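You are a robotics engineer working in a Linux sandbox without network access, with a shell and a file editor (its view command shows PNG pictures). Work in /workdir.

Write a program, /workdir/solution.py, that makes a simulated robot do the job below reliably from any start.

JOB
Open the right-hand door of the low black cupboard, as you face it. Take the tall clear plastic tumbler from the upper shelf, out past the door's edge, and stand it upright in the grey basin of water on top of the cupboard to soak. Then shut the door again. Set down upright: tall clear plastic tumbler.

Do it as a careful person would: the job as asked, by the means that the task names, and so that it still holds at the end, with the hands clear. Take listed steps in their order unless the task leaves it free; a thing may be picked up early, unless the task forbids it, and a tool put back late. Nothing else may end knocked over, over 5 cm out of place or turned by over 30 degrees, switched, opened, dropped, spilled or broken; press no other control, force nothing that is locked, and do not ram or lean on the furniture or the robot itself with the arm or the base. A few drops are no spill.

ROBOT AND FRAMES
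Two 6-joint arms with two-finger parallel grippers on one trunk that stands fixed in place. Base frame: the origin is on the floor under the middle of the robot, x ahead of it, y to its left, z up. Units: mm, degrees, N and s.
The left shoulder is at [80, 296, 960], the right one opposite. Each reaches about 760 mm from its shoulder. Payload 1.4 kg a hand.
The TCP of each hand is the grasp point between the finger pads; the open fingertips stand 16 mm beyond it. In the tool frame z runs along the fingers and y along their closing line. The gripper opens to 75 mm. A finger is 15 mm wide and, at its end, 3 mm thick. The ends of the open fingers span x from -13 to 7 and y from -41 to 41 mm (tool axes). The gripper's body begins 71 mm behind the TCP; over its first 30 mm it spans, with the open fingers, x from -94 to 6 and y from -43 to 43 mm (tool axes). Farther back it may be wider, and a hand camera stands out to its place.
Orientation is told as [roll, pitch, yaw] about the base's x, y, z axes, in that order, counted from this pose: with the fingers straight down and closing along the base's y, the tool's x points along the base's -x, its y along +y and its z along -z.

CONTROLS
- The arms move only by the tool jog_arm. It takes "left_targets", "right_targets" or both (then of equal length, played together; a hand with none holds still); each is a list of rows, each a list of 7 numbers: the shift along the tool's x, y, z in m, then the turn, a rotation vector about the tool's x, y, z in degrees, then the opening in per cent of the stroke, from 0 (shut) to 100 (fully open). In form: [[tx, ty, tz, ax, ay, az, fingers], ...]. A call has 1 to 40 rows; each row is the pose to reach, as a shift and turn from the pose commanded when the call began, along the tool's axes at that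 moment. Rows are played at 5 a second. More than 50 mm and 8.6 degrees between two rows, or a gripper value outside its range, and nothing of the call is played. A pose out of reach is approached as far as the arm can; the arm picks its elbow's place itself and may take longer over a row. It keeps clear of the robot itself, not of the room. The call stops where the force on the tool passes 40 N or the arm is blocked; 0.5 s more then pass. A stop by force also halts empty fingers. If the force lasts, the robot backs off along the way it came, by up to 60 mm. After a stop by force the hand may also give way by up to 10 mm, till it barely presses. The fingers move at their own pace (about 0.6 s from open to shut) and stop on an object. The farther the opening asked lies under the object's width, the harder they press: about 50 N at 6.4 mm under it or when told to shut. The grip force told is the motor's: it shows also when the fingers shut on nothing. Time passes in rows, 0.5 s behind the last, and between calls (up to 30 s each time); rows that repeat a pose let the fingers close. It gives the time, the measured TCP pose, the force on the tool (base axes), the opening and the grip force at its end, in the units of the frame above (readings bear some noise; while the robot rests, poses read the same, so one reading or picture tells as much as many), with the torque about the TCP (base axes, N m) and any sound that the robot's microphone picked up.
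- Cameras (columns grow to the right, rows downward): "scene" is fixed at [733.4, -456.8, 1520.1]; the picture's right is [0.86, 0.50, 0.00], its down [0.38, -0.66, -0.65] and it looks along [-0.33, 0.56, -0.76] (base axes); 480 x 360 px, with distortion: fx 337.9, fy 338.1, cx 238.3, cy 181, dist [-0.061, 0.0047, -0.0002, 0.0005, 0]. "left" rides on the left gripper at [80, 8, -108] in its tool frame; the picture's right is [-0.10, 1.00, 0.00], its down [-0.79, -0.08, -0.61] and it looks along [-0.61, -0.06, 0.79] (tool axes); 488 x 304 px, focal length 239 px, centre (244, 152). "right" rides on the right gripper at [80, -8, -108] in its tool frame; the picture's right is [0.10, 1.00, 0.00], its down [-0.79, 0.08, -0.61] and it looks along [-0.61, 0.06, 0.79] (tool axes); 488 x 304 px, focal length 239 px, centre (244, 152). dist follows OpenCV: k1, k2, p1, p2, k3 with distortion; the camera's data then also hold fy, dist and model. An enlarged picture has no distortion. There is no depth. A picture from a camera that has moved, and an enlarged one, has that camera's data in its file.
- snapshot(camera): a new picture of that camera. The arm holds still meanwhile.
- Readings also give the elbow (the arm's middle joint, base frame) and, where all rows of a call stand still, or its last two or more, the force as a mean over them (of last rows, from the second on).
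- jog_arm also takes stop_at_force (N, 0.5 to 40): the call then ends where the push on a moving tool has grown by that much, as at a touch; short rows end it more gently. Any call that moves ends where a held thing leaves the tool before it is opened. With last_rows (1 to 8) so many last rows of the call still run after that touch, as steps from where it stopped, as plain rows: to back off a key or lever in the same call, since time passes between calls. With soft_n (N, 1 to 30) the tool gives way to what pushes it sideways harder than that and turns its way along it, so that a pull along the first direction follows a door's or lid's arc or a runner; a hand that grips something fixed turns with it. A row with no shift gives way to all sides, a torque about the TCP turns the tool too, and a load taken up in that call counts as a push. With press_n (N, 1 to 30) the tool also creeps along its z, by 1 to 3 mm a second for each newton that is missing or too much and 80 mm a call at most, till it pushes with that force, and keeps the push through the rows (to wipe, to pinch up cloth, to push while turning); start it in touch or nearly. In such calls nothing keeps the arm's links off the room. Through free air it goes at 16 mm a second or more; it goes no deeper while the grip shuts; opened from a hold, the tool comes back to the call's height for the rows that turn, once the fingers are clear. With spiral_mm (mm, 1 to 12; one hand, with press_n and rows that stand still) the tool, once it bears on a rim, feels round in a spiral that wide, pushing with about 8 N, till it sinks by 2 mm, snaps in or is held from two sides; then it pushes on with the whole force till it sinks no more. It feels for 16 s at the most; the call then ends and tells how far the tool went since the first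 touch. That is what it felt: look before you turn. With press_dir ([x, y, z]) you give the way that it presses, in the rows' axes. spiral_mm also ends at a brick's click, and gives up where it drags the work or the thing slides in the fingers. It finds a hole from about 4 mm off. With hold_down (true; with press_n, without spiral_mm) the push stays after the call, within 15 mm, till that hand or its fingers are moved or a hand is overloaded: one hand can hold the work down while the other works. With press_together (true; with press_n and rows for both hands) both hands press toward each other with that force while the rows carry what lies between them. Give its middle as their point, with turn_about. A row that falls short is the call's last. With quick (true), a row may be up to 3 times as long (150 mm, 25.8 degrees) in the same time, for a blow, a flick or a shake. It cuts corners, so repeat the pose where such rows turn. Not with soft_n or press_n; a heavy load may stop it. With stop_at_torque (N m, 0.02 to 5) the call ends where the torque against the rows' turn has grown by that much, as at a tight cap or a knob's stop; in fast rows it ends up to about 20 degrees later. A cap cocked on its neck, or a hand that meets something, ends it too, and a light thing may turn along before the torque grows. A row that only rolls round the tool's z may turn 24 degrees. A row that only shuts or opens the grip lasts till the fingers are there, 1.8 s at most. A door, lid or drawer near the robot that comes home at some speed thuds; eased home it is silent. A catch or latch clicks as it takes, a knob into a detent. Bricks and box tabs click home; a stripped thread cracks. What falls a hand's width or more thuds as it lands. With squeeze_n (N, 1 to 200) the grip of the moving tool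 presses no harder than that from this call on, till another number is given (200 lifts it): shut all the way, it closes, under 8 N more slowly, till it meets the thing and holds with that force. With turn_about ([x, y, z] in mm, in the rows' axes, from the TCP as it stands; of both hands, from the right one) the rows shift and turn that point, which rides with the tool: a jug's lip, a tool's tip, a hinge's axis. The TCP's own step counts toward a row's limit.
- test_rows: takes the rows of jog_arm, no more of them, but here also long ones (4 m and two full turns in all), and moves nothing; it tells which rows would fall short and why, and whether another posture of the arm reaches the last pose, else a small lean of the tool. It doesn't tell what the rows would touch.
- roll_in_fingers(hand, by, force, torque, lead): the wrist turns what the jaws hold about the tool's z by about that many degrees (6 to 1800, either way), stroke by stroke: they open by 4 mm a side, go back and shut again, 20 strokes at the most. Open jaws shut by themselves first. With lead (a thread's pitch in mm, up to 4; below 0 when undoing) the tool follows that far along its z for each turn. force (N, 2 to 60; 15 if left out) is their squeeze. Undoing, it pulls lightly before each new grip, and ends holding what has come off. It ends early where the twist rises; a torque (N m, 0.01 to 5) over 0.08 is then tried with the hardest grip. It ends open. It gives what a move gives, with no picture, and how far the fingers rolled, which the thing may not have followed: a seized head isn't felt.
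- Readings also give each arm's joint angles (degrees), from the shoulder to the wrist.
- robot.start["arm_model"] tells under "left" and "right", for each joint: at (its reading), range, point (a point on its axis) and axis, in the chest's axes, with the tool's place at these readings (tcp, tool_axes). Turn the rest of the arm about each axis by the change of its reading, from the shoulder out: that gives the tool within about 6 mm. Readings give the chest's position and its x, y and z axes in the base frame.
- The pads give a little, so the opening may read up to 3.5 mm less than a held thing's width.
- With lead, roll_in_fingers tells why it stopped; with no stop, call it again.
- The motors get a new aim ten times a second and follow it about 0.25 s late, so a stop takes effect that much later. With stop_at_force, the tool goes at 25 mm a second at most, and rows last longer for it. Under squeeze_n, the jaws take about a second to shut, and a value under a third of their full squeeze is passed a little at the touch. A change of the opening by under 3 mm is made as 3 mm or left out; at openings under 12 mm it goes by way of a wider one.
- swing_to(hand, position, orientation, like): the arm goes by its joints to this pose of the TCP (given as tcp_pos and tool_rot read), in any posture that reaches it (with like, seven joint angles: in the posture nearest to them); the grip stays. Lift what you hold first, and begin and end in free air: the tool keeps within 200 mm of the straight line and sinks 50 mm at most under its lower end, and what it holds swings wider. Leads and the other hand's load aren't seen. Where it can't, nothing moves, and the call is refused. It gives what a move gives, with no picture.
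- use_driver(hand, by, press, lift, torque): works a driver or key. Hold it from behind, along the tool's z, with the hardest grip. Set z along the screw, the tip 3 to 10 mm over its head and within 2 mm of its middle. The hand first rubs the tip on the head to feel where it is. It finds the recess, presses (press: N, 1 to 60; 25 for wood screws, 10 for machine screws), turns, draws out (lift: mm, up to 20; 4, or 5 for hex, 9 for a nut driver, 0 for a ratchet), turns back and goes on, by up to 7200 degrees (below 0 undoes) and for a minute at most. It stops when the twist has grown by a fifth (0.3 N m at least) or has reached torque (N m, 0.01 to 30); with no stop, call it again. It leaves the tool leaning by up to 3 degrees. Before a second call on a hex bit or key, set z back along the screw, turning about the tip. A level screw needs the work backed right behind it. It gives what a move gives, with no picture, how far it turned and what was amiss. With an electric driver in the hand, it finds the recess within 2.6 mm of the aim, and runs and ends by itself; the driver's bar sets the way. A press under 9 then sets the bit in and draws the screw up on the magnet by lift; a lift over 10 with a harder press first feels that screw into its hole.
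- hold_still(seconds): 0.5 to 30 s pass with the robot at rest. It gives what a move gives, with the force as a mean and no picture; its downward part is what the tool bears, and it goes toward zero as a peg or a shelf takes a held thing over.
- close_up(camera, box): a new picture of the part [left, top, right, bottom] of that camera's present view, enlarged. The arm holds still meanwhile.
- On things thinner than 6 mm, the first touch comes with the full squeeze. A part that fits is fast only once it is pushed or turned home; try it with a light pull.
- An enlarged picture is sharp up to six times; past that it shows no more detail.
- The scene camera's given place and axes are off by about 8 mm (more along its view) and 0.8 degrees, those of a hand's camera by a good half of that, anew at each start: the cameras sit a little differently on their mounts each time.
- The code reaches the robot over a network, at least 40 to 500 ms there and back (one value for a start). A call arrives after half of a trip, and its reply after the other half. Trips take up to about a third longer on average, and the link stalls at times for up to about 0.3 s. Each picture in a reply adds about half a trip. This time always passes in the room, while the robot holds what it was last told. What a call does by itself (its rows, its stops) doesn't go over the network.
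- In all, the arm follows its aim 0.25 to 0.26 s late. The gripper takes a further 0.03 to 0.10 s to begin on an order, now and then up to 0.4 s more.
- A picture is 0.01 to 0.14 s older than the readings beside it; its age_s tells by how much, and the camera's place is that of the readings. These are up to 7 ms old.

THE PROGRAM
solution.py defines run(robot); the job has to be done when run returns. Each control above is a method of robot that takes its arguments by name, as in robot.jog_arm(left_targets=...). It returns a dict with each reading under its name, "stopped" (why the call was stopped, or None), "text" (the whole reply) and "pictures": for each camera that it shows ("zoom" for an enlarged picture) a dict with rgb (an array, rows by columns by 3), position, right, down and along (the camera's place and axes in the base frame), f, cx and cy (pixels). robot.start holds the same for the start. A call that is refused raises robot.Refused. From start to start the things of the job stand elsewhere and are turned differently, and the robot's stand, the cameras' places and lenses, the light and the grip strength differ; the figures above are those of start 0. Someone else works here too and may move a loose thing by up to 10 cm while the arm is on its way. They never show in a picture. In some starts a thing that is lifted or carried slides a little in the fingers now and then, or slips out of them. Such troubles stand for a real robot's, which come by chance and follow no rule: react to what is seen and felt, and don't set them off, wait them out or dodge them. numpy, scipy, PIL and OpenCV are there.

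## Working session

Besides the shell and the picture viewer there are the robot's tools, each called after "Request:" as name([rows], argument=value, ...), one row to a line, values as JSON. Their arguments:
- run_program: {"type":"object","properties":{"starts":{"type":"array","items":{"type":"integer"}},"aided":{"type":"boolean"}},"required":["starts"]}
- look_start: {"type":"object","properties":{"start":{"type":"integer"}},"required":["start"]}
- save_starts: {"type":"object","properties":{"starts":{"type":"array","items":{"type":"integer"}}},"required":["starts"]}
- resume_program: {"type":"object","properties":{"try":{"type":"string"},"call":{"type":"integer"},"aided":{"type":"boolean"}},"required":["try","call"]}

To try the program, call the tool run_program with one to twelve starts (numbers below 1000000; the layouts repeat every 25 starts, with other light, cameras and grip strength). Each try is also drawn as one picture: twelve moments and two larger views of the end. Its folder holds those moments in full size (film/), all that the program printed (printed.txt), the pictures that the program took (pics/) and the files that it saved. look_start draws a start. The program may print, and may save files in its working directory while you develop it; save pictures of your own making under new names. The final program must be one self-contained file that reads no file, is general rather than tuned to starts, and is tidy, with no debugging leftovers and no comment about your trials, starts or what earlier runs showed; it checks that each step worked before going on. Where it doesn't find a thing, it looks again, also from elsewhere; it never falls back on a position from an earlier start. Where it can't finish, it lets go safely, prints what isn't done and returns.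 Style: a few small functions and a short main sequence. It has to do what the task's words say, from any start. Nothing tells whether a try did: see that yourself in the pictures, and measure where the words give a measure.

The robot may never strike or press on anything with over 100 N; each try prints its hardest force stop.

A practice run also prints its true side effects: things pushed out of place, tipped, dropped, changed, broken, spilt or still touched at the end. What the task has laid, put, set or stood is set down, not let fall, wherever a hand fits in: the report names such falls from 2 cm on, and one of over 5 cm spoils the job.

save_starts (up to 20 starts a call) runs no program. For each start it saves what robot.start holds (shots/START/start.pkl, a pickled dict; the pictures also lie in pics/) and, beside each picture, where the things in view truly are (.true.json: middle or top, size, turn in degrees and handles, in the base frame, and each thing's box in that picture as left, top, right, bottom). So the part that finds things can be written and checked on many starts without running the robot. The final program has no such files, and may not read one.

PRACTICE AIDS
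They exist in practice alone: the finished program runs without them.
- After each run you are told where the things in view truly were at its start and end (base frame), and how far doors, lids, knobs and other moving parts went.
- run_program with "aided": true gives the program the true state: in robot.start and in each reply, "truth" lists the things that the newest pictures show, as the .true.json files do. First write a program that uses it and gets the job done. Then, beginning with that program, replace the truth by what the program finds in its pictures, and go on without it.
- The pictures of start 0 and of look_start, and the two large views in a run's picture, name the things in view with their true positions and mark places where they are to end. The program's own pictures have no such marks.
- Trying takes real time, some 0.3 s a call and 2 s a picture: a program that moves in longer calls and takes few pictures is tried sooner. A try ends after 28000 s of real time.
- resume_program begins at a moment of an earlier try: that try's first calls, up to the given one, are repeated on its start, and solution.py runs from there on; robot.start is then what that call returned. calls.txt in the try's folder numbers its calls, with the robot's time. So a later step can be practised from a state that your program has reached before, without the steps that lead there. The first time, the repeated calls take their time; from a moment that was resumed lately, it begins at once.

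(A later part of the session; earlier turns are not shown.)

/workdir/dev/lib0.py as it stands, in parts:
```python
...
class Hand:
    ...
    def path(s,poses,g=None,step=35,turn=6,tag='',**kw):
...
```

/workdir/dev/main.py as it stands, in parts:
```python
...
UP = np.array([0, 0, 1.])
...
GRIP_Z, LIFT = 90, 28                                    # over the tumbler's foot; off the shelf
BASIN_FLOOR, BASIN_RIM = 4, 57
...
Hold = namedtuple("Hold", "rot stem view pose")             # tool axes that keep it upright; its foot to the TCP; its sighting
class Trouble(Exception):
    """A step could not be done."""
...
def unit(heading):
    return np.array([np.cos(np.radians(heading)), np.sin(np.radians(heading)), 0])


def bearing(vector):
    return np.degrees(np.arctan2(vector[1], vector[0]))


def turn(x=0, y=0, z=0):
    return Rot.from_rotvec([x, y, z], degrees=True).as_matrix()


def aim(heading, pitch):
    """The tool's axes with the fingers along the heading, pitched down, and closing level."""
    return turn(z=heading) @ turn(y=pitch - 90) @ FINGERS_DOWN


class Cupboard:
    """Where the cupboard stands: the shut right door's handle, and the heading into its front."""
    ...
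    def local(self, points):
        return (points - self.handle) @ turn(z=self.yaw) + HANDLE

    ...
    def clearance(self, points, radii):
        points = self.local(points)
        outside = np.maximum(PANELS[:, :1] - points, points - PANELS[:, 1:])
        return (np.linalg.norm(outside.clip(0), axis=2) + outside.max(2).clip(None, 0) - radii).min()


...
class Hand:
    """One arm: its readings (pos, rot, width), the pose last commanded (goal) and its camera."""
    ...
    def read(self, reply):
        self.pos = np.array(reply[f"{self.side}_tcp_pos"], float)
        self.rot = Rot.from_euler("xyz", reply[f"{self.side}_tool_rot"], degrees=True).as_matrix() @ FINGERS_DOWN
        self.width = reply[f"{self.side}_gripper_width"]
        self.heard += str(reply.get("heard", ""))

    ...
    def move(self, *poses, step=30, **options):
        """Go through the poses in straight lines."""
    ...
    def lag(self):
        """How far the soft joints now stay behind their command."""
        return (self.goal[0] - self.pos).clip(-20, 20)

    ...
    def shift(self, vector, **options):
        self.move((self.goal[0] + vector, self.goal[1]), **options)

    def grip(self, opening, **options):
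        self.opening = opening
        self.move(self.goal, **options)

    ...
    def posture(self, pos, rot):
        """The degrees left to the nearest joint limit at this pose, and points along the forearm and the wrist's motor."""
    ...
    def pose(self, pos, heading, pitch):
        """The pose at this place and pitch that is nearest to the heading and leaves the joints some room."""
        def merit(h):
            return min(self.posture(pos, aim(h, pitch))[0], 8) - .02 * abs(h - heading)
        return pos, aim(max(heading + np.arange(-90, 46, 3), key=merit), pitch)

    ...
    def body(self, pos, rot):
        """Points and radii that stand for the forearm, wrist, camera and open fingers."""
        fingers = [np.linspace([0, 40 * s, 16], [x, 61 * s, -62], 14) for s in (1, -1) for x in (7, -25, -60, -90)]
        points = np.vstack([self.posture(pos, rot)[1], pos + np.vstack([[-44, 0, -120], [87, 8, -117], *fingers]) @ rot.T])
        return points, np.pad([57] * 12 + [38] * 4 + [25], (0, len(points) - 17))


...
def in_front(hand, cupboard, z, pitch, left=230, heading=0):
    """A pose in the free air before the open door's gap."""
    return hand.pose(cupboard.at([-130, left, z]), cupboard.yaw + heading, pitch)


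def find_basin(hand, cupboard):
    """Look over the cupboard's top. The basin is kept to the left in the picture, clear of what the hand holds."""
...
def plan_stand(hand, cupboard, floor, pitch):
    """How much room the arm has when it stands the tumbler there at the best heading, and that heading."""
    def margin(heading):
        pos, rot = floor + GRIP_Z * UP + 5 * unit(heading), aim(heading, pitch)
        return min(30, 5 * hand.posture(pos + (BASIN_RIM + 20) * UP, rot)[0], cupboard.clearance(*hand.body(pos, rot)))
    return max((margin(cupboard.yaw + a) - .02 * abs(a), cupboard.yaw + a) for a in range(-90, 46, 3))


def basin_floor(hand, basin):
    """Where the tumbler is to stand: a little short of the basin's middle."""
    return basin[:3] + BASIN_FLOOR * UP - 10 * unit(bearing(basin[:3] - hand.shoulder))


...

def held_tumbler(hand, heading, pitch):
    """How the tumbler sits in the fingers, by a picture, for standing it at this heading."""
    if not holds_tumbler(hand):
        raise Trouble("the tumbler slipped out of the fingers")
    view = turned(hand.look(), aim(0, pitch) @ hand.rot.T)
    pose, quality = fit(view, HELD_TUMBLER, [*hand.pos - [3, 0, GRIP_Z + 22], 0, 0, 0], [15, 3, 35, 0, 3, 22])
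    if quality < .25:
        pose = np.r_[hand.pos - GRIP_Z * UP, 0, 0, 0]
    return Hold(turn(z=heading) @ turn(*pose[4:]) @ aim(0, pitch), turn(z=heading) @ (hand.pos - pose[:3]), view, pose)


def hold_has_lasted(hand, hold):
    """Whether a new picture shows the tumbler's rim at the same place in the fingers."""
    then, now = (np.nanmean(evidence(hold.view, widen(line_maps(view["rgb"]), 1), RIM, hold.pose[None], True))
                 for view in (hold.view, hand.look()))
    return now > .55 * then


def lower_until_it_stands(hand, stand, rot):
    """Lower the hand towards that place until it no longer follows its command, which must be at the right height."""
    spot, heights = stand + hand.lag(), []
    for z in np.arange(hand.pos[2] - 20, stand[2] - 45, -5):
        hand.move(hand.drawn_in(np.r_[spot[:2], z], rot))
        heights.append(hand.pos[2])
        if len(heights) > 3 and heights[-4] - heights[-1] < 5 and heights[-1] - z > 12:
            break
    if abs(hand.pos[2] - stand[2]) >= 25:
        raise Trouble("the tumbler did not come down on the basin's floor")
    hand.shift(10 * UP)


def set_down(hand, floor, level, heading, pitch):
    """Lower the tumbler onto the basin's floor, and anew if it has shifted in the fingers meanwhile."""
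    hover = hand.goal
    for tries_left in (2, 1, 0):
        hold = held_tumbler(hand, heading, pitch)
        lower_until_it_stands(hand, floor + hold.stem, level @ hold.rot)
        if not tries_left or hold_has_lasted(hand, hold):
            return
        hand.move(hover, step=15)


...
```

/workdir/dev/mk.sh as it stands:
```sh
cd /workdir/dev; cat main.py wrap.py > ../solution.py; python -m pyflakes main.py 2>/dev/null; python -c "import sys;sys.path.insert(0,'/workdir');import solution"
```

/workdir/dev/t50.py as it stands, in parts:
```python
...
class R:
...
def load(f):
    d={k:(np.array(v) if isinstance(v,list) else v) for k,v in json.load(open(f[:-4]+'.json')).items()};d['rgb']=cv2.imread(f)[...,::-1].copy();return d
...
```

View /workdir/pics/sheet.png

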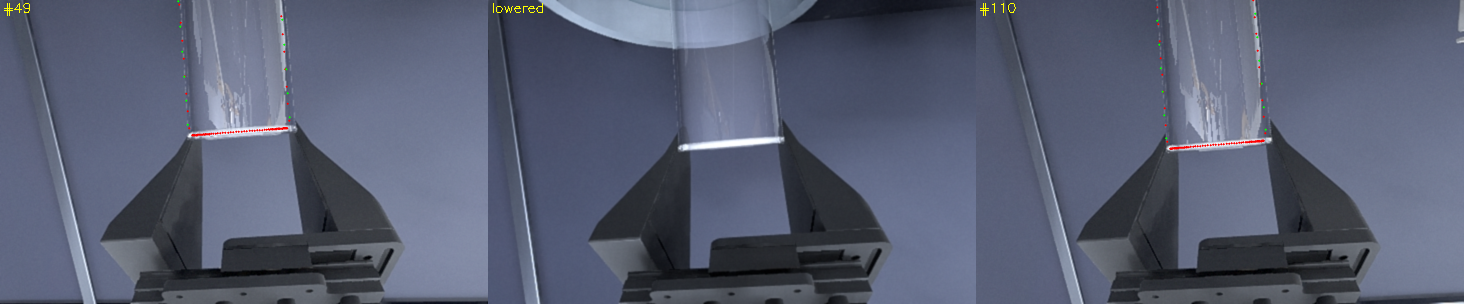

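```bash
cd /workdir/dev && cp main.py main_v6.py && python - <<'E'
s=open('main.py').read()
def rep(a,b):
    global s
    assert s.count(a)==1,a
    s=s.replace(a,b)
rep('def held_tumbler(hand, heading, pitch):','def held_tumbler(hand, heading, pitch, level):')
rep('[*hand.pos - [3, 0, GRIP_Z + 22], 0, 0, 0], [15, 3, 35, 0, 3, 22])','[*hand.pos - [3, 0, GRIP_Z + 25], 0, 0, 0], [15, 3, 38, 0, 3, 25])')
rep('''    return Hold(turn(z=heading) @ turn(*pose[4:]) @ aim(0, pitch), turn(z=heading) @ (hand.pos - pose[:3]), view, pose)
''','''    upright = level @ turn(z=heading) @ turn(*pose[4:]) @ aim(0, pitch)
    return Hold(upright, turn(z=heading) @ (hand.pos - pose[:3]), view, pose)
''')
a=s.index('def lower_until_it_stands');b=s.index('        hover = hand.goal\n        try:')
s=s[:a]+'''def holding_at(hand, foot, hold):
    """The hand's pose with the tumbler's foot there. At the end of the reach, the foot stays short and the top leans back."""
    out, poses = bearing(foot - hand.shoulder), []
    for back, lean in [(back, 0) for back in range(0, 16, 2)] + [(16, lean) for lean in range(25)]:
        tilt = turn(*-lean * unit(out + 90))
        poses.append((foot - back * unit(out) + tilt @ hold.stem, tilt @ hold.rot))
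    return max(poses, key=lambda pose: min(hand.posture(*pose)[0], 4))


def lower_until_it_stands(hand, floor, hold):
    """Lower the hand until it no longer follows its command, which must be with the tumbler's foot on the floor."""
    spot, heights = floor + hand.lag() * [1, 1, 0], []
    for height in range(BASIN_RIM + 15, -45, -5):
        hand.move(holding_at(hand, spot + height * UP, hold))
        heights.append(hand.pos[2])
        if len(heights) > 3 and heights[-4] - heights[-1] < 5 and hand.lag()[2] < -12:
            break
    if abs(hand.pos[2] - hold.stem[2] - floor[2]) > 25:
        raise Trouble("the tumbler did not come down on the basin's floor")
    hand.shift(10 * UP)


def set_down(hand, floor, heading, pitch, level):
    """Lower the tumbler onto the basin's floor, and anew if it has shifted in the fingers meanwhile."""
    hover = hand.goal
    for tries_left in (2, 1, 0):
        hold = held_tumbler(hand, heading, pitch, level)
        lower_until_it_stands(hand, floor, hold)
        if not tries_left or hold_has_lasted(hand, hold):
            return
        hand.move(hover, step=15)


def stand_in_basin(hand, cupboard, pitch):
    hand.move(*(in_front(hand, cupboard, z, pitch) for z in (620, 750, 880, 1000)))
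    for _ in range(3):
        basin = find_basin(hand, cupboard)
        floor, level = basin_floor(hand, basin), turn(*-basin[4:])
        _, heading = plan_stand(hand, cupboard, floor, pitch + 2)
        hold, over = held_tumbler(hand, heading, pitch, level), floor + (BASIN_RIM + 35) * UP
        before = hand.pose(over + hold.stem + 10 * UP - 150 * unit(cupboard.yaw), heading, pitch)
        hand.move(before)
        hand.move(holding_at(hand, over + hand.lag(), hold))
'''+s[b:]
rep('set_down(hand, floor, level, heading, pitch)\n        except','set_down(hand, floor, heading, pitch, level)\n        except')
open('main.py','w').write(s)
E
cat > t54.py <<'E'
import pickle,glob,numpy as np,re
import main as M
from t50 import R
h=M.Hand(R(pickle.load(open('/workdir/shots/300/start.pkl','rb'))),'left')
seen={}
for r in sorted(glob.glob('/workdir/runs/03[2367]_*')+glob.glob('/workdir/runs/02[237]_*')):
    try: N=open(r+'/notes.txt').read();L=pickle.load(open(r+'/log.pkl','rb'))
    except Exception: continue
    m=re.search(r'plan \[([^\]]*)\] local.*hinge \[([^\]]*)\] yaw (\S+)',N)
    if not m: continue
    pitch=float(m[1].split()[1]);hinge=np.array(m[2].split(),float);yaw=float(m[3])
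    b=[o['pose'] for k,o in L if k=='fit' and o['who']=='find_basin'][0]
    if r.split('/')[-1]>'03' or int(r.split('start')[-1])%25 not in seen: seen[int(r.split('start')[-1])%25]=(pitch,M.Cupboard(hinge+M.turn(z=yaw)@M.HANDLE,yaw),b)
for k,(pitch,c,b) in sorted(seen.items()):
    floor=M.basin_floor(h,b);_,hd=M.plan_stand(h,c,floor,pitch+2);o=[]
    for stem,tilt in((90,3),(120,12),(146,22),(120,-10)):
        hold=M.Hold(M.aim(hd,pitch+tilt),M.turn(z=hd)@[5,0,stem],0,0);t=[]
        before=h.pose(floor+92*M.UP+hold.stem+10*M.UP-150*M.unit(c.yaw),hd,pitch)
        for z in(102,0):
            p,r=M.holding_at(h,floor+z*M.UP,hold);lean=np.degrees(M.Rot.from_matrix(r@hold.rot.T).magnitude())
            t.append((lean,h.posture(p,r)[0],c.clearance(*h.body(p,r))))
        o.append('lean %2.0f>%2.0f room %2.0f clr %3.0f'%(t[0][0],t[1][0],min(t[0][1],t[1][1],h.posture(*before)[0]),min(t[0][2],t[1][2],99)))
    if any(not x.startswith('lean  0> 0') for x in o) or min(int(x[-3:]) for x in o)<5: print(k,int(pitch),' | '.join(o))
print(len(seen))
E
python t54.py
```

```text
0 20 lean  0> 0 room  5 clr  35 | lean  6> 0 room  4 clr  87 | lean 13> 6 room  4 clr  99 | lean  0> 0 room 16 clr  34
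1 20 lean  0> 0 room 27 clr  39 | lean  0> 0 room 18 clr  92 | lean  2> 0 room  6 clr  95 | lean  0> 0 room 27 clr  38
2 20 lean  0> 0 room 14 clr  42 | lean  2> 0 room  6 clr  94 | lean  9> 1 room  6 clr  99 | lean  0> 0 room 17 clr  39
3 20 lean  0> 0 room 10 clr  35 | lean  3> 0 room  5 clr  88 | lean 10> 2 room  5 clr  77 | lean  0> 0 room 12 clr  32
4 20 lean  0> 0 room  4 clr  27 | lean  7> 1 room  7 clr  74 | lean 14> 7 room  6 clr  94 | lean  0> 0 room 15 clr  26
5 24 lean  0> 0 room  5 clr  29 | lean  6> 0 room  4 clr  82 | lean 13> 7 room  5 clr  99 | lean  0> 0 room 16 clr  27
6 16 lean  0> 0 room  4 clr  17 | lean  7> 1 room  4 clr  47 | lean 14> 8 room  4 clr  72 | lean  0> 0 room 12 clr  10
7 20 lean  0> 0 room 20 clr  43 | lean  0> 0 room  8 clr  94 | lean  4> 0 room  5 clr  99 | lean  0> 0 room 20 clr  38
9 16 lean  0> 0 room  5 clr  13 | lean  7> 2 room  5 clr  39 | lean 14> 8 room  5 clr  64 | lean  0> 0 room 11 clr  10
10 16 lean  0> 0 room  5 clr  29 | lean  6> 0 room  5 clr  81 | lean 13> 5 room  4 clr  99 | lean  0> 0 room 11 clr  29
11 20 lean  0> 0 room 28 clr  32 | lean  0> 0 room  6 clr  84 | lean  6> 0 room  5 clr  99 | lean  0> 0 room 37 clr  31
12 20 lean  0> 0 room  4 clr  31 | lean  6> 0 room  4 clr  84 | lean 12> 5 room  6 clr  99 | lean  0> 0 room 14 clr  30
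13 20 lean  0> 0 room  5 clr  28 | lean  5> 0 room  5 clr  79 | lean 12> 5 room  6 clr  70 | lean  0> 0 room 19 clr  27
14 16 lean  0> 0 room  6 clr  20 | lean  4> 0 room  4 clr  72 | lean 11> 5 room  5 clr  99 | lean  0> 0 room 20 clr  20
15 20 lean  0> 0 room  5 clr  38 | lean  7> 0 room  4 clr  91 | lean 14> 7 room  6 clr  99 | lean  0> 0 room 16 clr  37
17 16 lean  0> 0 room  5 clr  22 | lean  7> 1 room  6 clr  56 | lean 14> 7 room  4 clr  78 | lean  0> 0 room 13 clr  22
19 16 lean  0> 0 room 21 clr  28 | lean  0> 0 room  5 clr  81 | lean  7> 0 room  4 clr  99 | lean  0> 0 room 28 clr  28
20 20 lean  0> 0 room  5 clr  35 | lean  6> 0 room  5 clr  66 | lean 13> 6 room  5 clr  51 | lean  0> 0 room 17 clr  34
21 20 lean  0> 0 room 23 clr  40 | lean  0> 0 room 20 clr  93 | lean  1> 0 room  6 clr  99 | lean  0> 0 room 23 clr  39
22 20 lean  0> 0 room  4 clr  33 | lean  6> 0 room  5 clr  86 | lean 13> 6 room  5 clr  99 | lean  0> 0 room 17 clr  32
23 20 lean  0> 0 room 22 clr  24 | lean  0> 0 room  4 clr  77 | lean  7> 0 room  5 clr  99 | lean  0> 0 room 31 clr  23
24 20 lean  0> 0 room 25 clr  39 | lean  0> 0 room  8 clr  92 | lean  5> 0 room  6 clr  99 | lean  0> 0 room 25 clr  38
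25
```

```bash
cd /workdir && sh dev/mk.sh && echo built
```

```text
built
```

Request:
run_program(starts=[314,165,104,307])

```text
start 314: the program ran to its end; ended at 143 s after 86 calls; force stops 0; side effects: none; picture: runs/038_start314/film.png
truly, at the start (base frame, mm): right black cupboard door middle [534.0, 224.0, 441.0], turned to 0.0 degrees (shut 0.0, open 108.0); water basin top [727.0, 346.0, 804.0], turned -31.0 degrees; carton front flap middle [433.0, 501.0, 998.0], turned to -0.0 degrees (shut 0.0, open 200.0); carton right flap middle [502.0, 469.0, 994.0], turned to -0.0 degrees (shut 0.0, open 200.0); spares carton middle [467.0, 523.0, 896.0], turned -57.0 degrees; carton back flap middle [501.0, 545.0, 998.0], turned to -0.0 degrees (shut 0.0, open 200.0)
truly, at the end (base frame, mm): right black cupboard door middle [534.0, 224.0, 441.0], turned to 0.0 degrees (shut 0.0, open 108.0); tall tumbler middle [705.0, 356.0, 874.0], turned -82.0 degrees; water basin top [727.0, 346.0, 804.0], turned -32.0 degrees; carton front flap middle [433.0, 501.0, 998.0], turned to -0.0 degrees (shut 0.0, open 200.0); carton right flap middle [502.0, 469.0, 994.0], turned to -0.0 degrees (shut 0.0, open 200.0); carton back flap middle [501.0, 545.0, 998.0], turned to -0.0 degrees (shut 0.0, open 200.0); spares carton middle [467.0, 523.0, 896.0], turned -57.0 degrees; left black cupboard door middle [252.0, 506.0, 441.0], turned to 0.0 degrees (shut 0.0, open 108.0)
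truly, parts that move: right black cupboard door turns from 0 (shut) to 108 (open) degrees: 0 at the start, 0 to 88 on the way, 0 at the end; carton front flap turns from 0 (shut) to 200 (open) degrees: -0 at the start, -0 to -0 on the way, -0 at the end; carton right flap turns from 0 (shut) to 200 (open) degrees: -0 at the start, -0 to -0 on the way, -0 at the end; carton back flap turns from 0 (shut) to 200 (open) degrees: -0 at the start, -0 to -0 on the way, -0 at the end; left black cupboard door turns from 0 (shut) to 108 (open) degrees: 0 at the start, 0 to 0 on the way, 0 at the end

start 165: the program ran to its end; ended at 135 s after 85 calls; force stops 0; side effects: none; picture: runs/038_start165/film.png
truly, at the start (base frame, mm): right black cupboard door middle [534.0, 153.0, 441.0], turned to 0.0 degrees (shut 0.0, open 108.0); water basin top [737.0, 229.0, 804.0], turned -89.0 degrees; carton front flap middle [432.0, 431.0, 998.0], turned to -0.0 degrees (shut 0.0, open 200.0); carton right flap middle [502.0, 398.0, 994.0], turned to -0.0 degrees (shut 0.0, open 200.0); spares carton middle [467.0, 453.0, 896.0], turned -57.0 degrees; carton back flap middle [501.0, 475.0, 998.0], turned to -0.0 degrees (shut 0.0, open 200.0)
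truly, at the end (base frame, mm): right black cupboard door middle [534.0, 153.0, 441.0], turned to 0.0 degrees (shut 0.0, open 108.0); tall tumbler middle [735.0, 213.0, 874.0], turned -135.0 degrees; water basin top [737.0, 229.0, 804.0], turned -89.0 degrees; carton front flap middle [432.0, 431.0, 998.0], turned to -0.0 degrees (shut 0.0, open 200.0); carton right flap middle [502.0, 398.0, 994.0], turned to -0.0 degrees (shut 0.0, open 200.0); carton back flap middle [501.0, 475.0, 998.0], turned to -0.0 degrees (shut 0.0, open 200.0); spares carton middle [467.0, 453.0, 896.0], turned -57.0 degrees; left black cupboard door middle [252.0, 435.0, 441.0], turned to 0.0 degrees (shut 0.0, open 108.0); water basin middle [737.0, 229.0, 829.0], turned -89.0 degrees
truly, parts that move: right black cupboard door turns from 0 (shut) to 108 (open) degrees: 0 at the start, 0 to 88.1 on the way, 0 at the end; carton front flap turns from 0 (shut) to 200 (open) degrees: -0 at the start, -0 to -0 on the way, -0 at the end; carton right flap turns from 0 (shut) to 200 (open) degrees: -0 at the start, -0 to -0 on the way, -0 at the end; carton back flap turns from 0 (shut) to 200 (open) degrees: -0 at the start, -0 to -0 on the way, -0 at the end; left black cupboard door turns from 0 (shut) to 108 (open) degrees: 0 at the start, 0 to 0 on the way, 0 at the end

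start 104: the program ran to its end; ended at 127 s after 87 calls; force stops 0; side effects: none; picture: runs/038_start104/film.png
truly, at the start (base frame, mm): right black cupboard door middle [569.0, 189.0, 441.0], turned to 0.0 degrees (shut 0.0, open 108.0); carton front flap middle [468.0, 466.0, 998.0], turned to -0.0 degrees (shut 0.0, open 200.0); carton right flap middle [537.0, 434.0, 994.0], turned to -0.0 degrees (shut 0.0, open 200.0); spares carton middle [502.0, 488.0, 896.0], turned -57.0 degrees; carton back flap middle [536.0, 510.0, 998.0], turned to -0.0 degrees (shut 0.0, open 200.0)
truly, at the end (base frame, mm): right black cupboard door middle [569.0, 189.0, 441.0], turned to 0.0 degrees (shut 0.0, open 108.0); tall tumbler middle [734.0, 357.0, 874.0], turned 53.0 degrees; water basin top [736.0, 360.0, 804.0], turned 102.0 degrees; carton front flap middle [468.0, 466.0, 998.0], turned to -0.0 degrees (shut 0.0, open 200.0); carton right flap middle [537.0, 434.0, 994.0], turned to -0.0 degrees (shut 0.0, open 200.0); carton back flap middle [536.0, 510.0, 998.0], turned to -0.0 degrees (shut 0.0, open 200.0); spares carton middle [502.0, 488.0, 896.0], turned -57.0 degrees; left black cupboard door middle [287.0, 470.0, 441.0], turned to 0.0 degrees (shut 0.0, open 108.0)
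truly, parts that move: right black cupboard door turns from 0 (shut) to 108 (open) degrees: 0 at the start, 0 to 88.2 on the way, 0 at the end; carton front flap turns from 0 (shut) to 200 (open) degrees: -0 at the start, -0 to -0 on the way, -0 at the end; carton right flap turns from 0 (shut) to 200 (open) degrees: -0 at the start, -0 to -0 on the way, -0 at the end; carton back flap turns from 0 (shut) to 200 (open) degrees: -0 at the start, -0 to -0 on the way, -0 at the end; left black cupboard door turns from 0 (shut) to 108 (open) degrees: 0 at the start, 0 to 0 on the way, 0 at the end

start 307: the program ran to its end; ended at 132 s after 88 calls; force stops 0; side effects: none; picture: runs/038_start307/film.png
truly, at the start (base frame, mm): right black cupboard door middle [499.0, 188.0, 441.0], turned to 0.0 degrees (shut 0.0, open 108.0); water basin top [628.0, 238.0, 804.0], turned -126.0 degrees; carton front flap middle [397.0, 466.0, 998.0], turned to -0.0 degrees (shut 0.0, open 200.0); carton right flap middle [467.0, 433.0, 994.0], turned to -0.0 degrees (shut 0.0, open 200.0); spares carton middle [431.0, 488.0, 896.0], turned -57.0 degrees; carton back flap middle [465.0, 510.0, 998.0], turned to -0.0 degrees (shut 0.0, open 200.0); water basin middle [628.0, 238.0, 829.0], turned -126.0 degrees
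truly, at the end (base frame, mm): right black cupboard door middle [499.0, 188.0, 441.0], turned to 0.0 degrees (shut 0.0, open 108.0); tall tumbler middle [622.0, 235.0, 874.0], turned -83.0 degrees; water basin top [628.0, 238.0, 804.0], turned -126.0 degrees; carton front flap middle [397.0, 466.0, 998.0], turned to -0.0 degrees (shut 0.0, open 200.0); carton right flap middle [467.0, 433.0, 994.0], turned to -0.0 degrees (shut 0.0, open 200.0); carton back flap middle [465.0, 510.0, 998.0], turned to -0.0 degrees (shut 0.0, open 200.0); spares carton middle [431.0, 488.0, 896.0], turned -57.0 degrees; water basin middle [628.0, 238.0, 829.0], turned -126.0 degrees; left black cupboard door middle [217.0, 470.0, 441.0], turned to 0.0 degrees (shut 0.0, open 108.0)
truly, parts that move: right black cupboard door turns from 0 (shut) to 108 (open) degrees: 0 at the start, 0 to 90 on the way, 0 at the end; carton front flap turns from 0 (shut) to 200 (open) degrees: -0 at the start, -0 to -0 on the way, -0 at the end; carton right flap turns from 0 (shut) to 200 (open) degrees: -0 at the start, -0 to -0 on the way, -0 at the end; carton back flap turns from 0 (shut) to 200 (open) degrees: -0 at the start, -0 to -0 on the way, -0 at the end; left black cupboard door turns from 0 (shut) to 108 (open) degrees: 0 at the start, 0 to 0 on the way, 0 at the end
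```

```bash
cd /workdir && python dev/rep.py '038*' | grep -v "shut calls" | sed 's/find_cD.*//' | cut -c1-160; grep -h "lower_until\|stand_in" runs/038_start314/notes.txt | sed 's/  */ /g;s/lower_until_it/low/;s/ F \[[^]]*\]//' | cut -c1-80 | sed -n '2,5p;18,26p'
```

```text
038_start104 
       lasted 1.08 True
      width 54.0..54.3 stems [90, 91] tilts [[0.0, 2.0], [-0.0, 0.0]]
038_start165 
       lasted 1.04 True
      width 54.0..54.8 stems [89, 87] tilts [[0.0, 3.0], [1.0, 4.0]]
038_start307 
       lasted 0.96 True
      width 55.1..55.8 stems [112, 112] tilts [[-0.0, 7.0], [-0.0, 7.0]]
038_start314 
       lasted 0.95 True
      width 53.3..54.1 stems [111, 111] tilts [[0.0, 12.0], [-0.0, 12.0]]
 47 stand_in_basin t88 l [ 616. 258. 1006.] hd 45 pt 17 err [-4. -2. -5.] 2 w 53
 48 stand_in_basin t90 l [ 703. 366. 1008.] hd 44 pt 26 err [-1. -1. 1.] 0 w 53.
 50 low t92 l [702. 366. 979.] hd 45 pt 28 err [-1. -1. -3.] 1 w 53.3 
 51 low t93 l [703. 366. 975.] hd 45 pt 28 err [-1. -1. -1.] 1 w 53.3 
 64 low t106 l [713. 367. 914.] hd 45 pt 30 err [-3. -1. 3.] 0 w 53.6 
 65 low t107 l [716. 368. 913.] hd 45 pt 29 err [-2. 0. 7.] 0 w 53.6 
 66 low t108 l [719. 369. 913.] hd 45 pt 28 err [ 2. 0. 12.] 1 w 53.6 
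 67 low t109 l [721. 369. 912.] hd 45 pt 28 err [ 1. 0. 16.] 2 w 53.6 
 68 low t110 l [720. 369. 912.] hd 45 pt 29 err [0. 0. 6.] 1 w 53.6 
 71 stand_in_basin t113 l [720. 368. 914.] hd 45 pt 29 err [ 1. -0. 7.] 1 w 74.9
 72 stand_in_basin t116 l [678. 323. 964.] hd 45 pt 30 err [ 4. 1. -7.] 0 w 74.9
 73 stand_in_basin t117 l [ 623. 262. 1004.] hd 45 pt 17 err [ 3. 1. -7.] 1 w 74
```

```bash
cd /workdir/dev && cat > fault4.py <<'E'


# ======== development: grip high and steep, as after the largest slide, to exercise the set-down at the end of the reach
_so=short_of
def short_of(hand,tumbler,grip,back):
    return _so(hand,tumbler+[0,0,42,0,0,0],grip._replace(pitch=grip.pitch+17),back)
E
cat main.py wrap.py fault4.py > ../solution.py; python -c "import sys;sys.path.insert(0,'/workdir');import solution;print('ok')"
```

```text
ok
```

Request:
run_program(starts=[309,306,317,304])

```text
start 309: the program ran to its end; ended at 140 s after 113 calls; force stops 0; side effects: none; picture: runs/039_start309/film.png
truly, at the start (base frame, mm): right black cupboard door middle [569.0, 118.0, 441.0], turned to 0.0 degrees (shut 0.0, open 108.0); carton front flap middle [468.0, 395.0, 998.0], turned to -0.0 degrees (shut 0.0, open 200.0); carton right flap middle [537.0, 363.0, 994.0], turned to -0.0 degrees (shut 0.0, open 200.0); spares carton middle [502.0, 417.0, 896.0], turned -57.0 degrees; carton back flap middle [536.0, 439.0, 998.0], turned to -0.0 degrees (shut 0.0, open 200.0)
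truly, at the end (base frame, mm): right black cupboard door middle [569.0, 118.0, 441.0], turned to 0.0 degrees (shut 0.0, open 108.0); tall tumbler middle [767.0, 242.0, 874.0], turned -70.0 degrees; water basin top [777.0, 235.0, 804.0], turned 21.0 degrees; carton front flap middle [468.0, 395.0, 998.0], turned to -0.0 degrees (shut 0.0, open 200.0); carton right flap middle [537.0, 363.0, 994.0], turned to -0.0 degrees (shut 0.0, open 200.0); carton back flap middle [536.0, 439.0, 998.0], turned to -0.0 degrees (shut 0.0, open 200.0); spares carton middle [502.0, 417.0, 896.0], turned -57.0 degrees; left black cupboard door middle [287.0, 400.0, 441.0], turned to 0.0 degrees (shut 0.0, open 108.0)
truly, parts that move: right black cupboard door turns from 0 (shut) to 108 (open) degrees: 0 at the start, 0 to 88.6 on the way, 0 at the end; carton front flap turns from 0 (shut) to 200 (open) degrees: -0 at the start, -0 to -0 on the way, -0 at the end; carton right flap turns from 0 (shut) to 200 (open) degrees: -0 at the start, -0 to -0 on the way, -0 at the end; carton back flap turns from 0 (shut) to 200 (open) degrees: -0 at the start, -0 to -0 on the way, -0 at the end; left black cupboard door turns from 0 (shut) to 108 (open) degrees: 0 at the start, 0 to 0 on the way, 0 at the end

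start 306: the program ran to its end; ended at 153 s after 107 calls; force stops 0; side effects: none; picture: runs/039_start306/film.png
truly, at the start (base frame, mm): right black cupboard door middle [569.0, 118.0, 441.0], turned to 0.0 degrees (shut 0.0, open 108.0); water basin top [787.0, 245.0, 804.0], turned 28.0 degrees; carton front flap middle [468.0, 395.0, 998.0], turned to -0.0 degrees (shut 0.0, open 200.0); carton right flap middle [537.0, 363.0, 994.0], turned to -0.0 degrees (shut 0.0, open 200.0); spares carton middle [502.0, 417.0, 896.0], turned -57.0 degrees; carton back flap middle [536.0, 439.0, 998.0], turned to -0.0 degrees (shut 0.0, open 200.0)
truly, at the end (base frame, mm): right black cupboard door middle [569.0, 118.0, 441.0], turned to 0.0 degrees (shut 0.0, open 108.0); tall tumbler middle [758.0, 240.0, 874.0], turned -88.0 degrees; water basin top [787.0, 245.0, 804.0], turned 28.0 degrees; carton front flap middle [468.0, 395.0, 998.0], turned to -0.0 degrees (shut 0.0, open 200.0); carton right flap middle [537.0, 363.0, 994.0], turned to -0.0 degrees (shut 0.0, open 200.0); carton back flap middle [536.0, 439.0, 998.0], turned to -0.0 degrees (shut 0.0, open 200.0); spares carton middle [502.0, 417.0, 896.0], turned -57.0 degrees; left black cupboard door middle [287.0, 400.0, 441.0], turned to 0.0 degrees (shut 0.0, open 108.0)
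truly, parts that move: right black cupboard door turns from 0 (shut) to 108 (open) degrees: 0 at the start, 0 to 89.3 on the way, 0 at the end; carton front flap turns from 0 (shut) to 200 (open) degrees: -0 at the start, -0 to -0 on the way, -0 at the end; carton right flap turns from 0 (shut) to 200 (open) degrees: -0 at the start, -0 to -0 on the way, -0 at the end; carton back flap turns from 0 (shut) to 200 (open) degrees: -0 at the start, -0 to -0 on the way, -0 at the end; left black cupboard door turns from 0 (shut) to 108 (open) degrees: 0 at the start, 0 to 0 on the way, 0 at the end

start 317: the program ran to its end; ended at 151 s after 108 calls; force stops 0; side effects: none; picture: runs/039_start317/film.png
truly, at the start (base frame, mm): right black cupboard door middle [569.0, 189.0, 441.0], turned to 0.0 degrees (shut 0.0, open 108.0); water basin top [776.0, 337.0, 804.0], turned 91.0 degrees; carton front flap middle [468.0, 466.0, 998.0], turned to -0.0 degrees (shut 0.0, open 200.0); carton right flap middle [537.0, 434.0, 994.0], turned to -0.0 degrees (shut 0.0, open 200.0); spares carton middle [502.0, 488.0, 896.0], turned -57.0 degrees; carton back flap middle [536.0, 510.0, 998.0], turned to -0.0 degrees (shut 0.0, open 200.0)
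truly, at the end (base frame, mm): right black cupboard door middle [569.0, 189.0, 441.0], turned to 0.0 degrees (shut 0.0, open 108.0); tall tumbler middle [739.0, 332.0, 874.0], turned -52.0 degrees; water basin top [776.0, 337.0, 804.0], turned 91.0 degrees; carton front flap middle [468.0, 466.0, 998.0], turned to -0.0 degrees (shut 0.0, open 200.0); carton right flap middle [537.0, 434.0, 994.0], turned to -0.0 degrees (shut 0.0, open 200.0); carton back flap middle [536.0, 510.0, 998.0], turned to -0.0 degrees (shut 0.0, open 200.0); spares carton middle [502.0, 488.0, 896.0], turned -57.0 degrees; left black cupboard door middle [287.0, 470.0, 441.0], turned to 0.0 degrees (shut 0.0, open 108.0)
truly, parts that move: right black cupboard door turns from 0 (shut) to 108 (open) degrees: 0 at the start, 0 to 90.1 on the way, 0 at the end; carton front flap turns from 0 (shut) to 200 (open) degrees: -0 at the start, -0 to -0 on the way, -0 at the end; carton right flap turns from 0 (shut) to 200 (open) degrees: -0 at the start, -0 to -0 on the way, -0 at the end; carton back flap turns from 0 (shut) to 200 (open) degrees: -0 at the start, -0 to -0 on the way, -0 at the end; left black cupboard door turns from 0 (shut) to 108 (open) degrees: 0 at the start, 0 to 0 on the way, 0 at the end

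start 304: the program ran to its end; ended at 120 s after 86 calls; force stops 0; side effects: none; picture: runs/039_start304/film.png
truly, at the start (base frame, mm): right black cupboard door middle [569.0, 189.0, 441.0], turned to 0.0 degrees (shut 0.0, open 108.0); water basin top [736.0, 360.0, 804.0], turned 102.0 degrees; carton front flap middle [468.0, 466.0, 998.0], turned to -0.0 degrees (shut 0.0, open 200.0); carton right flap middle [537.0, 434.0, 994.0], turned to -0.0 degrees (shut 0.0, open 200.0); spares carton middle [502.0, 488.0, 896.0], turned -57.0 degrees; carton back flap middle [536.0, 510.0, 998.0], turned to -0.0 degrees (shut 0.0, open 200.0)
truly, at the end (base frame, mm): right black cupboard door middle [569.0, 189.0, 441.0], turned to 0.0 degrees (shut 0.0, open 108.0); tall tumbler middle [719.0, 357.0, 874.0], turned 60.0 degrees; water basin top [736.0, 360.0, 804.0], turned 102.0 degrees; carton front flap middle [468.0, 466.0, 998.0], turned to -0.0 degrees (shut 0.0, open 200.0); carton right flap middle [537.0, 434.0, 994.0], turned to -0.0 degrees (shut 0.0, open 200.0); carton back flap middle [536.0, 510.0, 998.0], turned to -0.0 degrees (shut 0.0, open 200.0); spares carton middle [502.0, 488.0, 896.0], turned -57.0 degrees; left black cupboard door middle [287.0, 470.0, 441.0], turned to 0.0 degrees (shut 0.0, open 108.0)
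truly, parts that move: right black cupboard door turns from 0 (shut) to 108 (open) degrees: 0 at the start, 0 to 87.8 on the way, 0 at the end; carton front flap turns from 0 (shut) to 200 (open) degrees: -0 at the start, -0 to -0 on the way, -0 at the end; carton right flap turns from 0 (shut) to 200 (open) degrees: -0 at the start, -0 to -0 on the way, -0 at the end; carton back flap turns from 0 (shut) to 200 (open) degrees: -0 at the start, -0 to -0 on the way, -0 at the end; left black cupboard door turns from 0 (shut) to 108 (open) degrees: 0 at the start, 0 to 0 on the way, 0 at the end
```

```bash
cd /workdir && python dev/rep.py '039*' | grep -v "shut calls" | sed 's/find_cD.*//' | cut -c1-160 | tr -s ' \n' ' '; echo; grep -h "lower_until\|stand_in\|set_down" runs/039_start317/notes.txt | sed 's/  */ /g;s/lower_until_it/low/;s/ F \[[^]]*\]//;s/ w 5.*//' | cut -c1-70 | sed -n '3,4p;17,23p;37,45p'
```

```text
039_start304 lasted 0.99 True width 56.5..56.9 stems [130, 130] tilts [[-0.0, 16.0], [-1.0, 16.0]] 039_start306 lasted 0.18 False lasted 0.56 True width 56.7..56.9 stems [129, 130, 131] tilts [[0.0, 22.0], [-1.0, 20.0], [-1.0, 14.0]] 039_start309 lasted 0.35 False lasted 0.98 True width 56.2..57.2 stems [129, 128, 130] tilts [[-0.0, 23.0], [1.0, 24.0], [1.0, 14.0]] 039_start317 lasted 0.12 False lasted 0.90 True width 57.0..57.4 stems [142, 143, 142] tilts [[-0.0, 22.0], [-0.0, 21.0], [0.0, 22.0]] 
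 48 stand_in_basin t80 l [ 721. 343. 1035.] hd 28 pt 25 err [-3. -0. 0
 50 low t82 l [ 724. 343. 1017.] hd 29 pt 26 err [-2. 2. 4.] 0
 63 low t94 l [737. 343. 952.] hd 30 pt 29 err [0. 1. 2.] 0
 64 low t95 l [738. 342. 950.] hd 30 pt 28 err [2. 1. 5.] 0
 65 low t96 l [739. 344. 949.] hd 30 pt 28 err [ 3. 2. 10.] 1
 66 low t97 l [740. 344. 949.] hd 30 pt 27 err [ 4. 3. 15.] 2
 67 low t98 l [738. 344. 949.] hd 30 pt 28 err [1. 2. 4.] 1
 70 set_down t101 l [ 723. 343. 1013.] hd 29 pt 27 err [ -1. -0. -23.]
 72 low t103 l [ 720. 338. 1003.] hd 29 pt 28 err [-2. 2. -8.] 1
 86 low t116 l [732. 336. 949.] hd 30 pt 30 err [1. 0. 7.] 1
 87 low t117 l [735. 337. 949.] hd 30 pt 29 err [ 3. 1. 12.] 1
 88 low t118 l [737. 338. 949.] hd 30 pt 28 err [ 5. 3. 16.] 3
 89 low t118 l [738. 338. 949.] hd 30 pt 27 err [ 7. 3. 21.] 3
 90 low t119 l [736. 339. 949.] hd 30 pt 28 err [ 5. 4. 11.] 3
 93 stand_in_basin t121 l [733. 338. 947.] hd 30 pt 29 err [1. 2. 9.] 
 94 stand_in_basin t124 l [681. 300. 997.] hd 30 pt 31 err [ 5. -0. -6
 95 stand_in_basin t125 l [ 664. 238. 1037.] hd 33 pt 13 err [ 3. 1. -
```

```bash
cd /workdir && cp dev/main.py solution.py && python -c "import solution; print('ok')" && sed -n '/^def held_tumbler/,/^def check_standing/p' solution.py | head -90; grep -c "" solution.py; grep -n "open(\|pickle\|truth" solution.py
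```

```text
ok
def held_tumbler(hand, heading, pitch, level):
    """How the tumbler sits in the fingers, by a picture, for standing it at this heading."""
    if not holds_tumbler(hand):
        raise Trouble("the tumbler slipped out of the fingers")
    view = turned(hand.look(), aim(0, pitch) @ hand.rot.T)
    pose, quality = fit(view, HELD_TUMBLER, [*hand.pos - [3, 0, GRIP_Z + 25], 0, 0, 0], [15, 3, 38, 0, 3, 25])
    if quality < .25:
        pose = np.r_[hand.pos - GRIP_Z * UP, 0, 0, 0]
    upright = level @ turn(z=heading) @ turn(*pose[4:]) @ aim(0, pitch)
    return Hold(upright, turn(z=heading) @ (hand.pos - pose[:3]), view, pose)


def hold_has_lasted(hand, hold):
    """Whether a new picture shows the tumbler's rim at the same place in the fingers."""
    then, now = (np.nanmean(evidence(hold.view, widen(line_maps(view["rgb"]), 1), RIM, hold.pose[None], True))
                 for view in (hold.view, hand.look()))
    return now > .55 * then


def holding_at(hand, foot, hold):
    """The hand's pose with the tumbler's foot there. At the end of the reach, the foot stays short and the top leans back."""
    out, poses = bearing(foot - hand.shoulder), []
    for back, lean in [(back, 0) for back in range(0, 16, 2)] + [(16, lean) for lean in range(25)]:
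        tilt = turn(*-lean * unit(out + 90))
        poses.append((foot - back * unit(out) + tilt @ hold.stem, tilt @ hold.rot))
    return max(poses, key=lambda pose: min(hand.posture(*pose)[0], 4))


def lower_until_it_stands(hand, floor, hold):
    """Lower the hand until it no longer follows its command, which must be with the tumbler's foot on the floor."""
    spot, heights = floor + hand.lag() * [1, 1, 0], []
    for height in range(BASIN_RIM + 15, -45, -5):
        hand.move(holding_at(hand, spot + height * UP, hold))
        heights.append(hand.pos[2])
        if len(heights) > 3 and heights[-4] - heights[-1] < 5 and hand.lag()[2] < -12:
            break
    if abs(hand.pos[2] - hold.stem[2] - floor[2]) > 25:
        raise Trouble("the tumbler did not come down on the basin's floor")
    hand.shift(10 * UP)


def set_down(hand, floor, heading, pitch, level):
    """Lower the tumbler onto the basin's floor, and anew if it has shifted in the fingers meanwhile."""
    hover = hand.goal
    for tries_left in (2, 1, 0):
        hold = held_tumbler(hand, heading, pitch, level)
        lower_until_it_stands(hand, floor, hold)
        if not tries_left or hold_has_lasted(hand, hold):
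            return
        hand.move(hover, step=15)


def stand_in_basin(hand, cupboard, pitch):
    hand.move(*(in_front(hand, cupboard, z, pitch) for z in (620, 750, 880, 1000)))
    for _ in range(3):
        basin = find_basin(hand, cupboard)
        floor, level = basin_floor(hand, basin), turn(*-basin[4:])
        _, heading = plan_stand(hand, cupboard, floor, pitch + 2)
        hold, over = held_tumbler(hand, heading, pitch, level), floor + (BASIN_RIM + 35) * UP
        before = hand.pose(over + hold.stem + 10 * UP - 150 * unit(cupboard.yaw), heading, pitch)
        hand.move(before)
        hand.move(holding_at(hand, over + hand.lag(), hold))
        hover = hand.goal
        try:
            set_down(hand, floor, heading, pitch, level)
        except Trouble:
            hand.move(hover, step=15)
            hand.move(before)
        else:
            hand.grip(100)
            hand.shift(-65 * unit(heading) + 65 * UP, step=12)
            hand.move(before)
            return basin
    raise Trouble("the tumbler could not be set into the basin")


def check_standing(hand, cupboard, basin):
678
```

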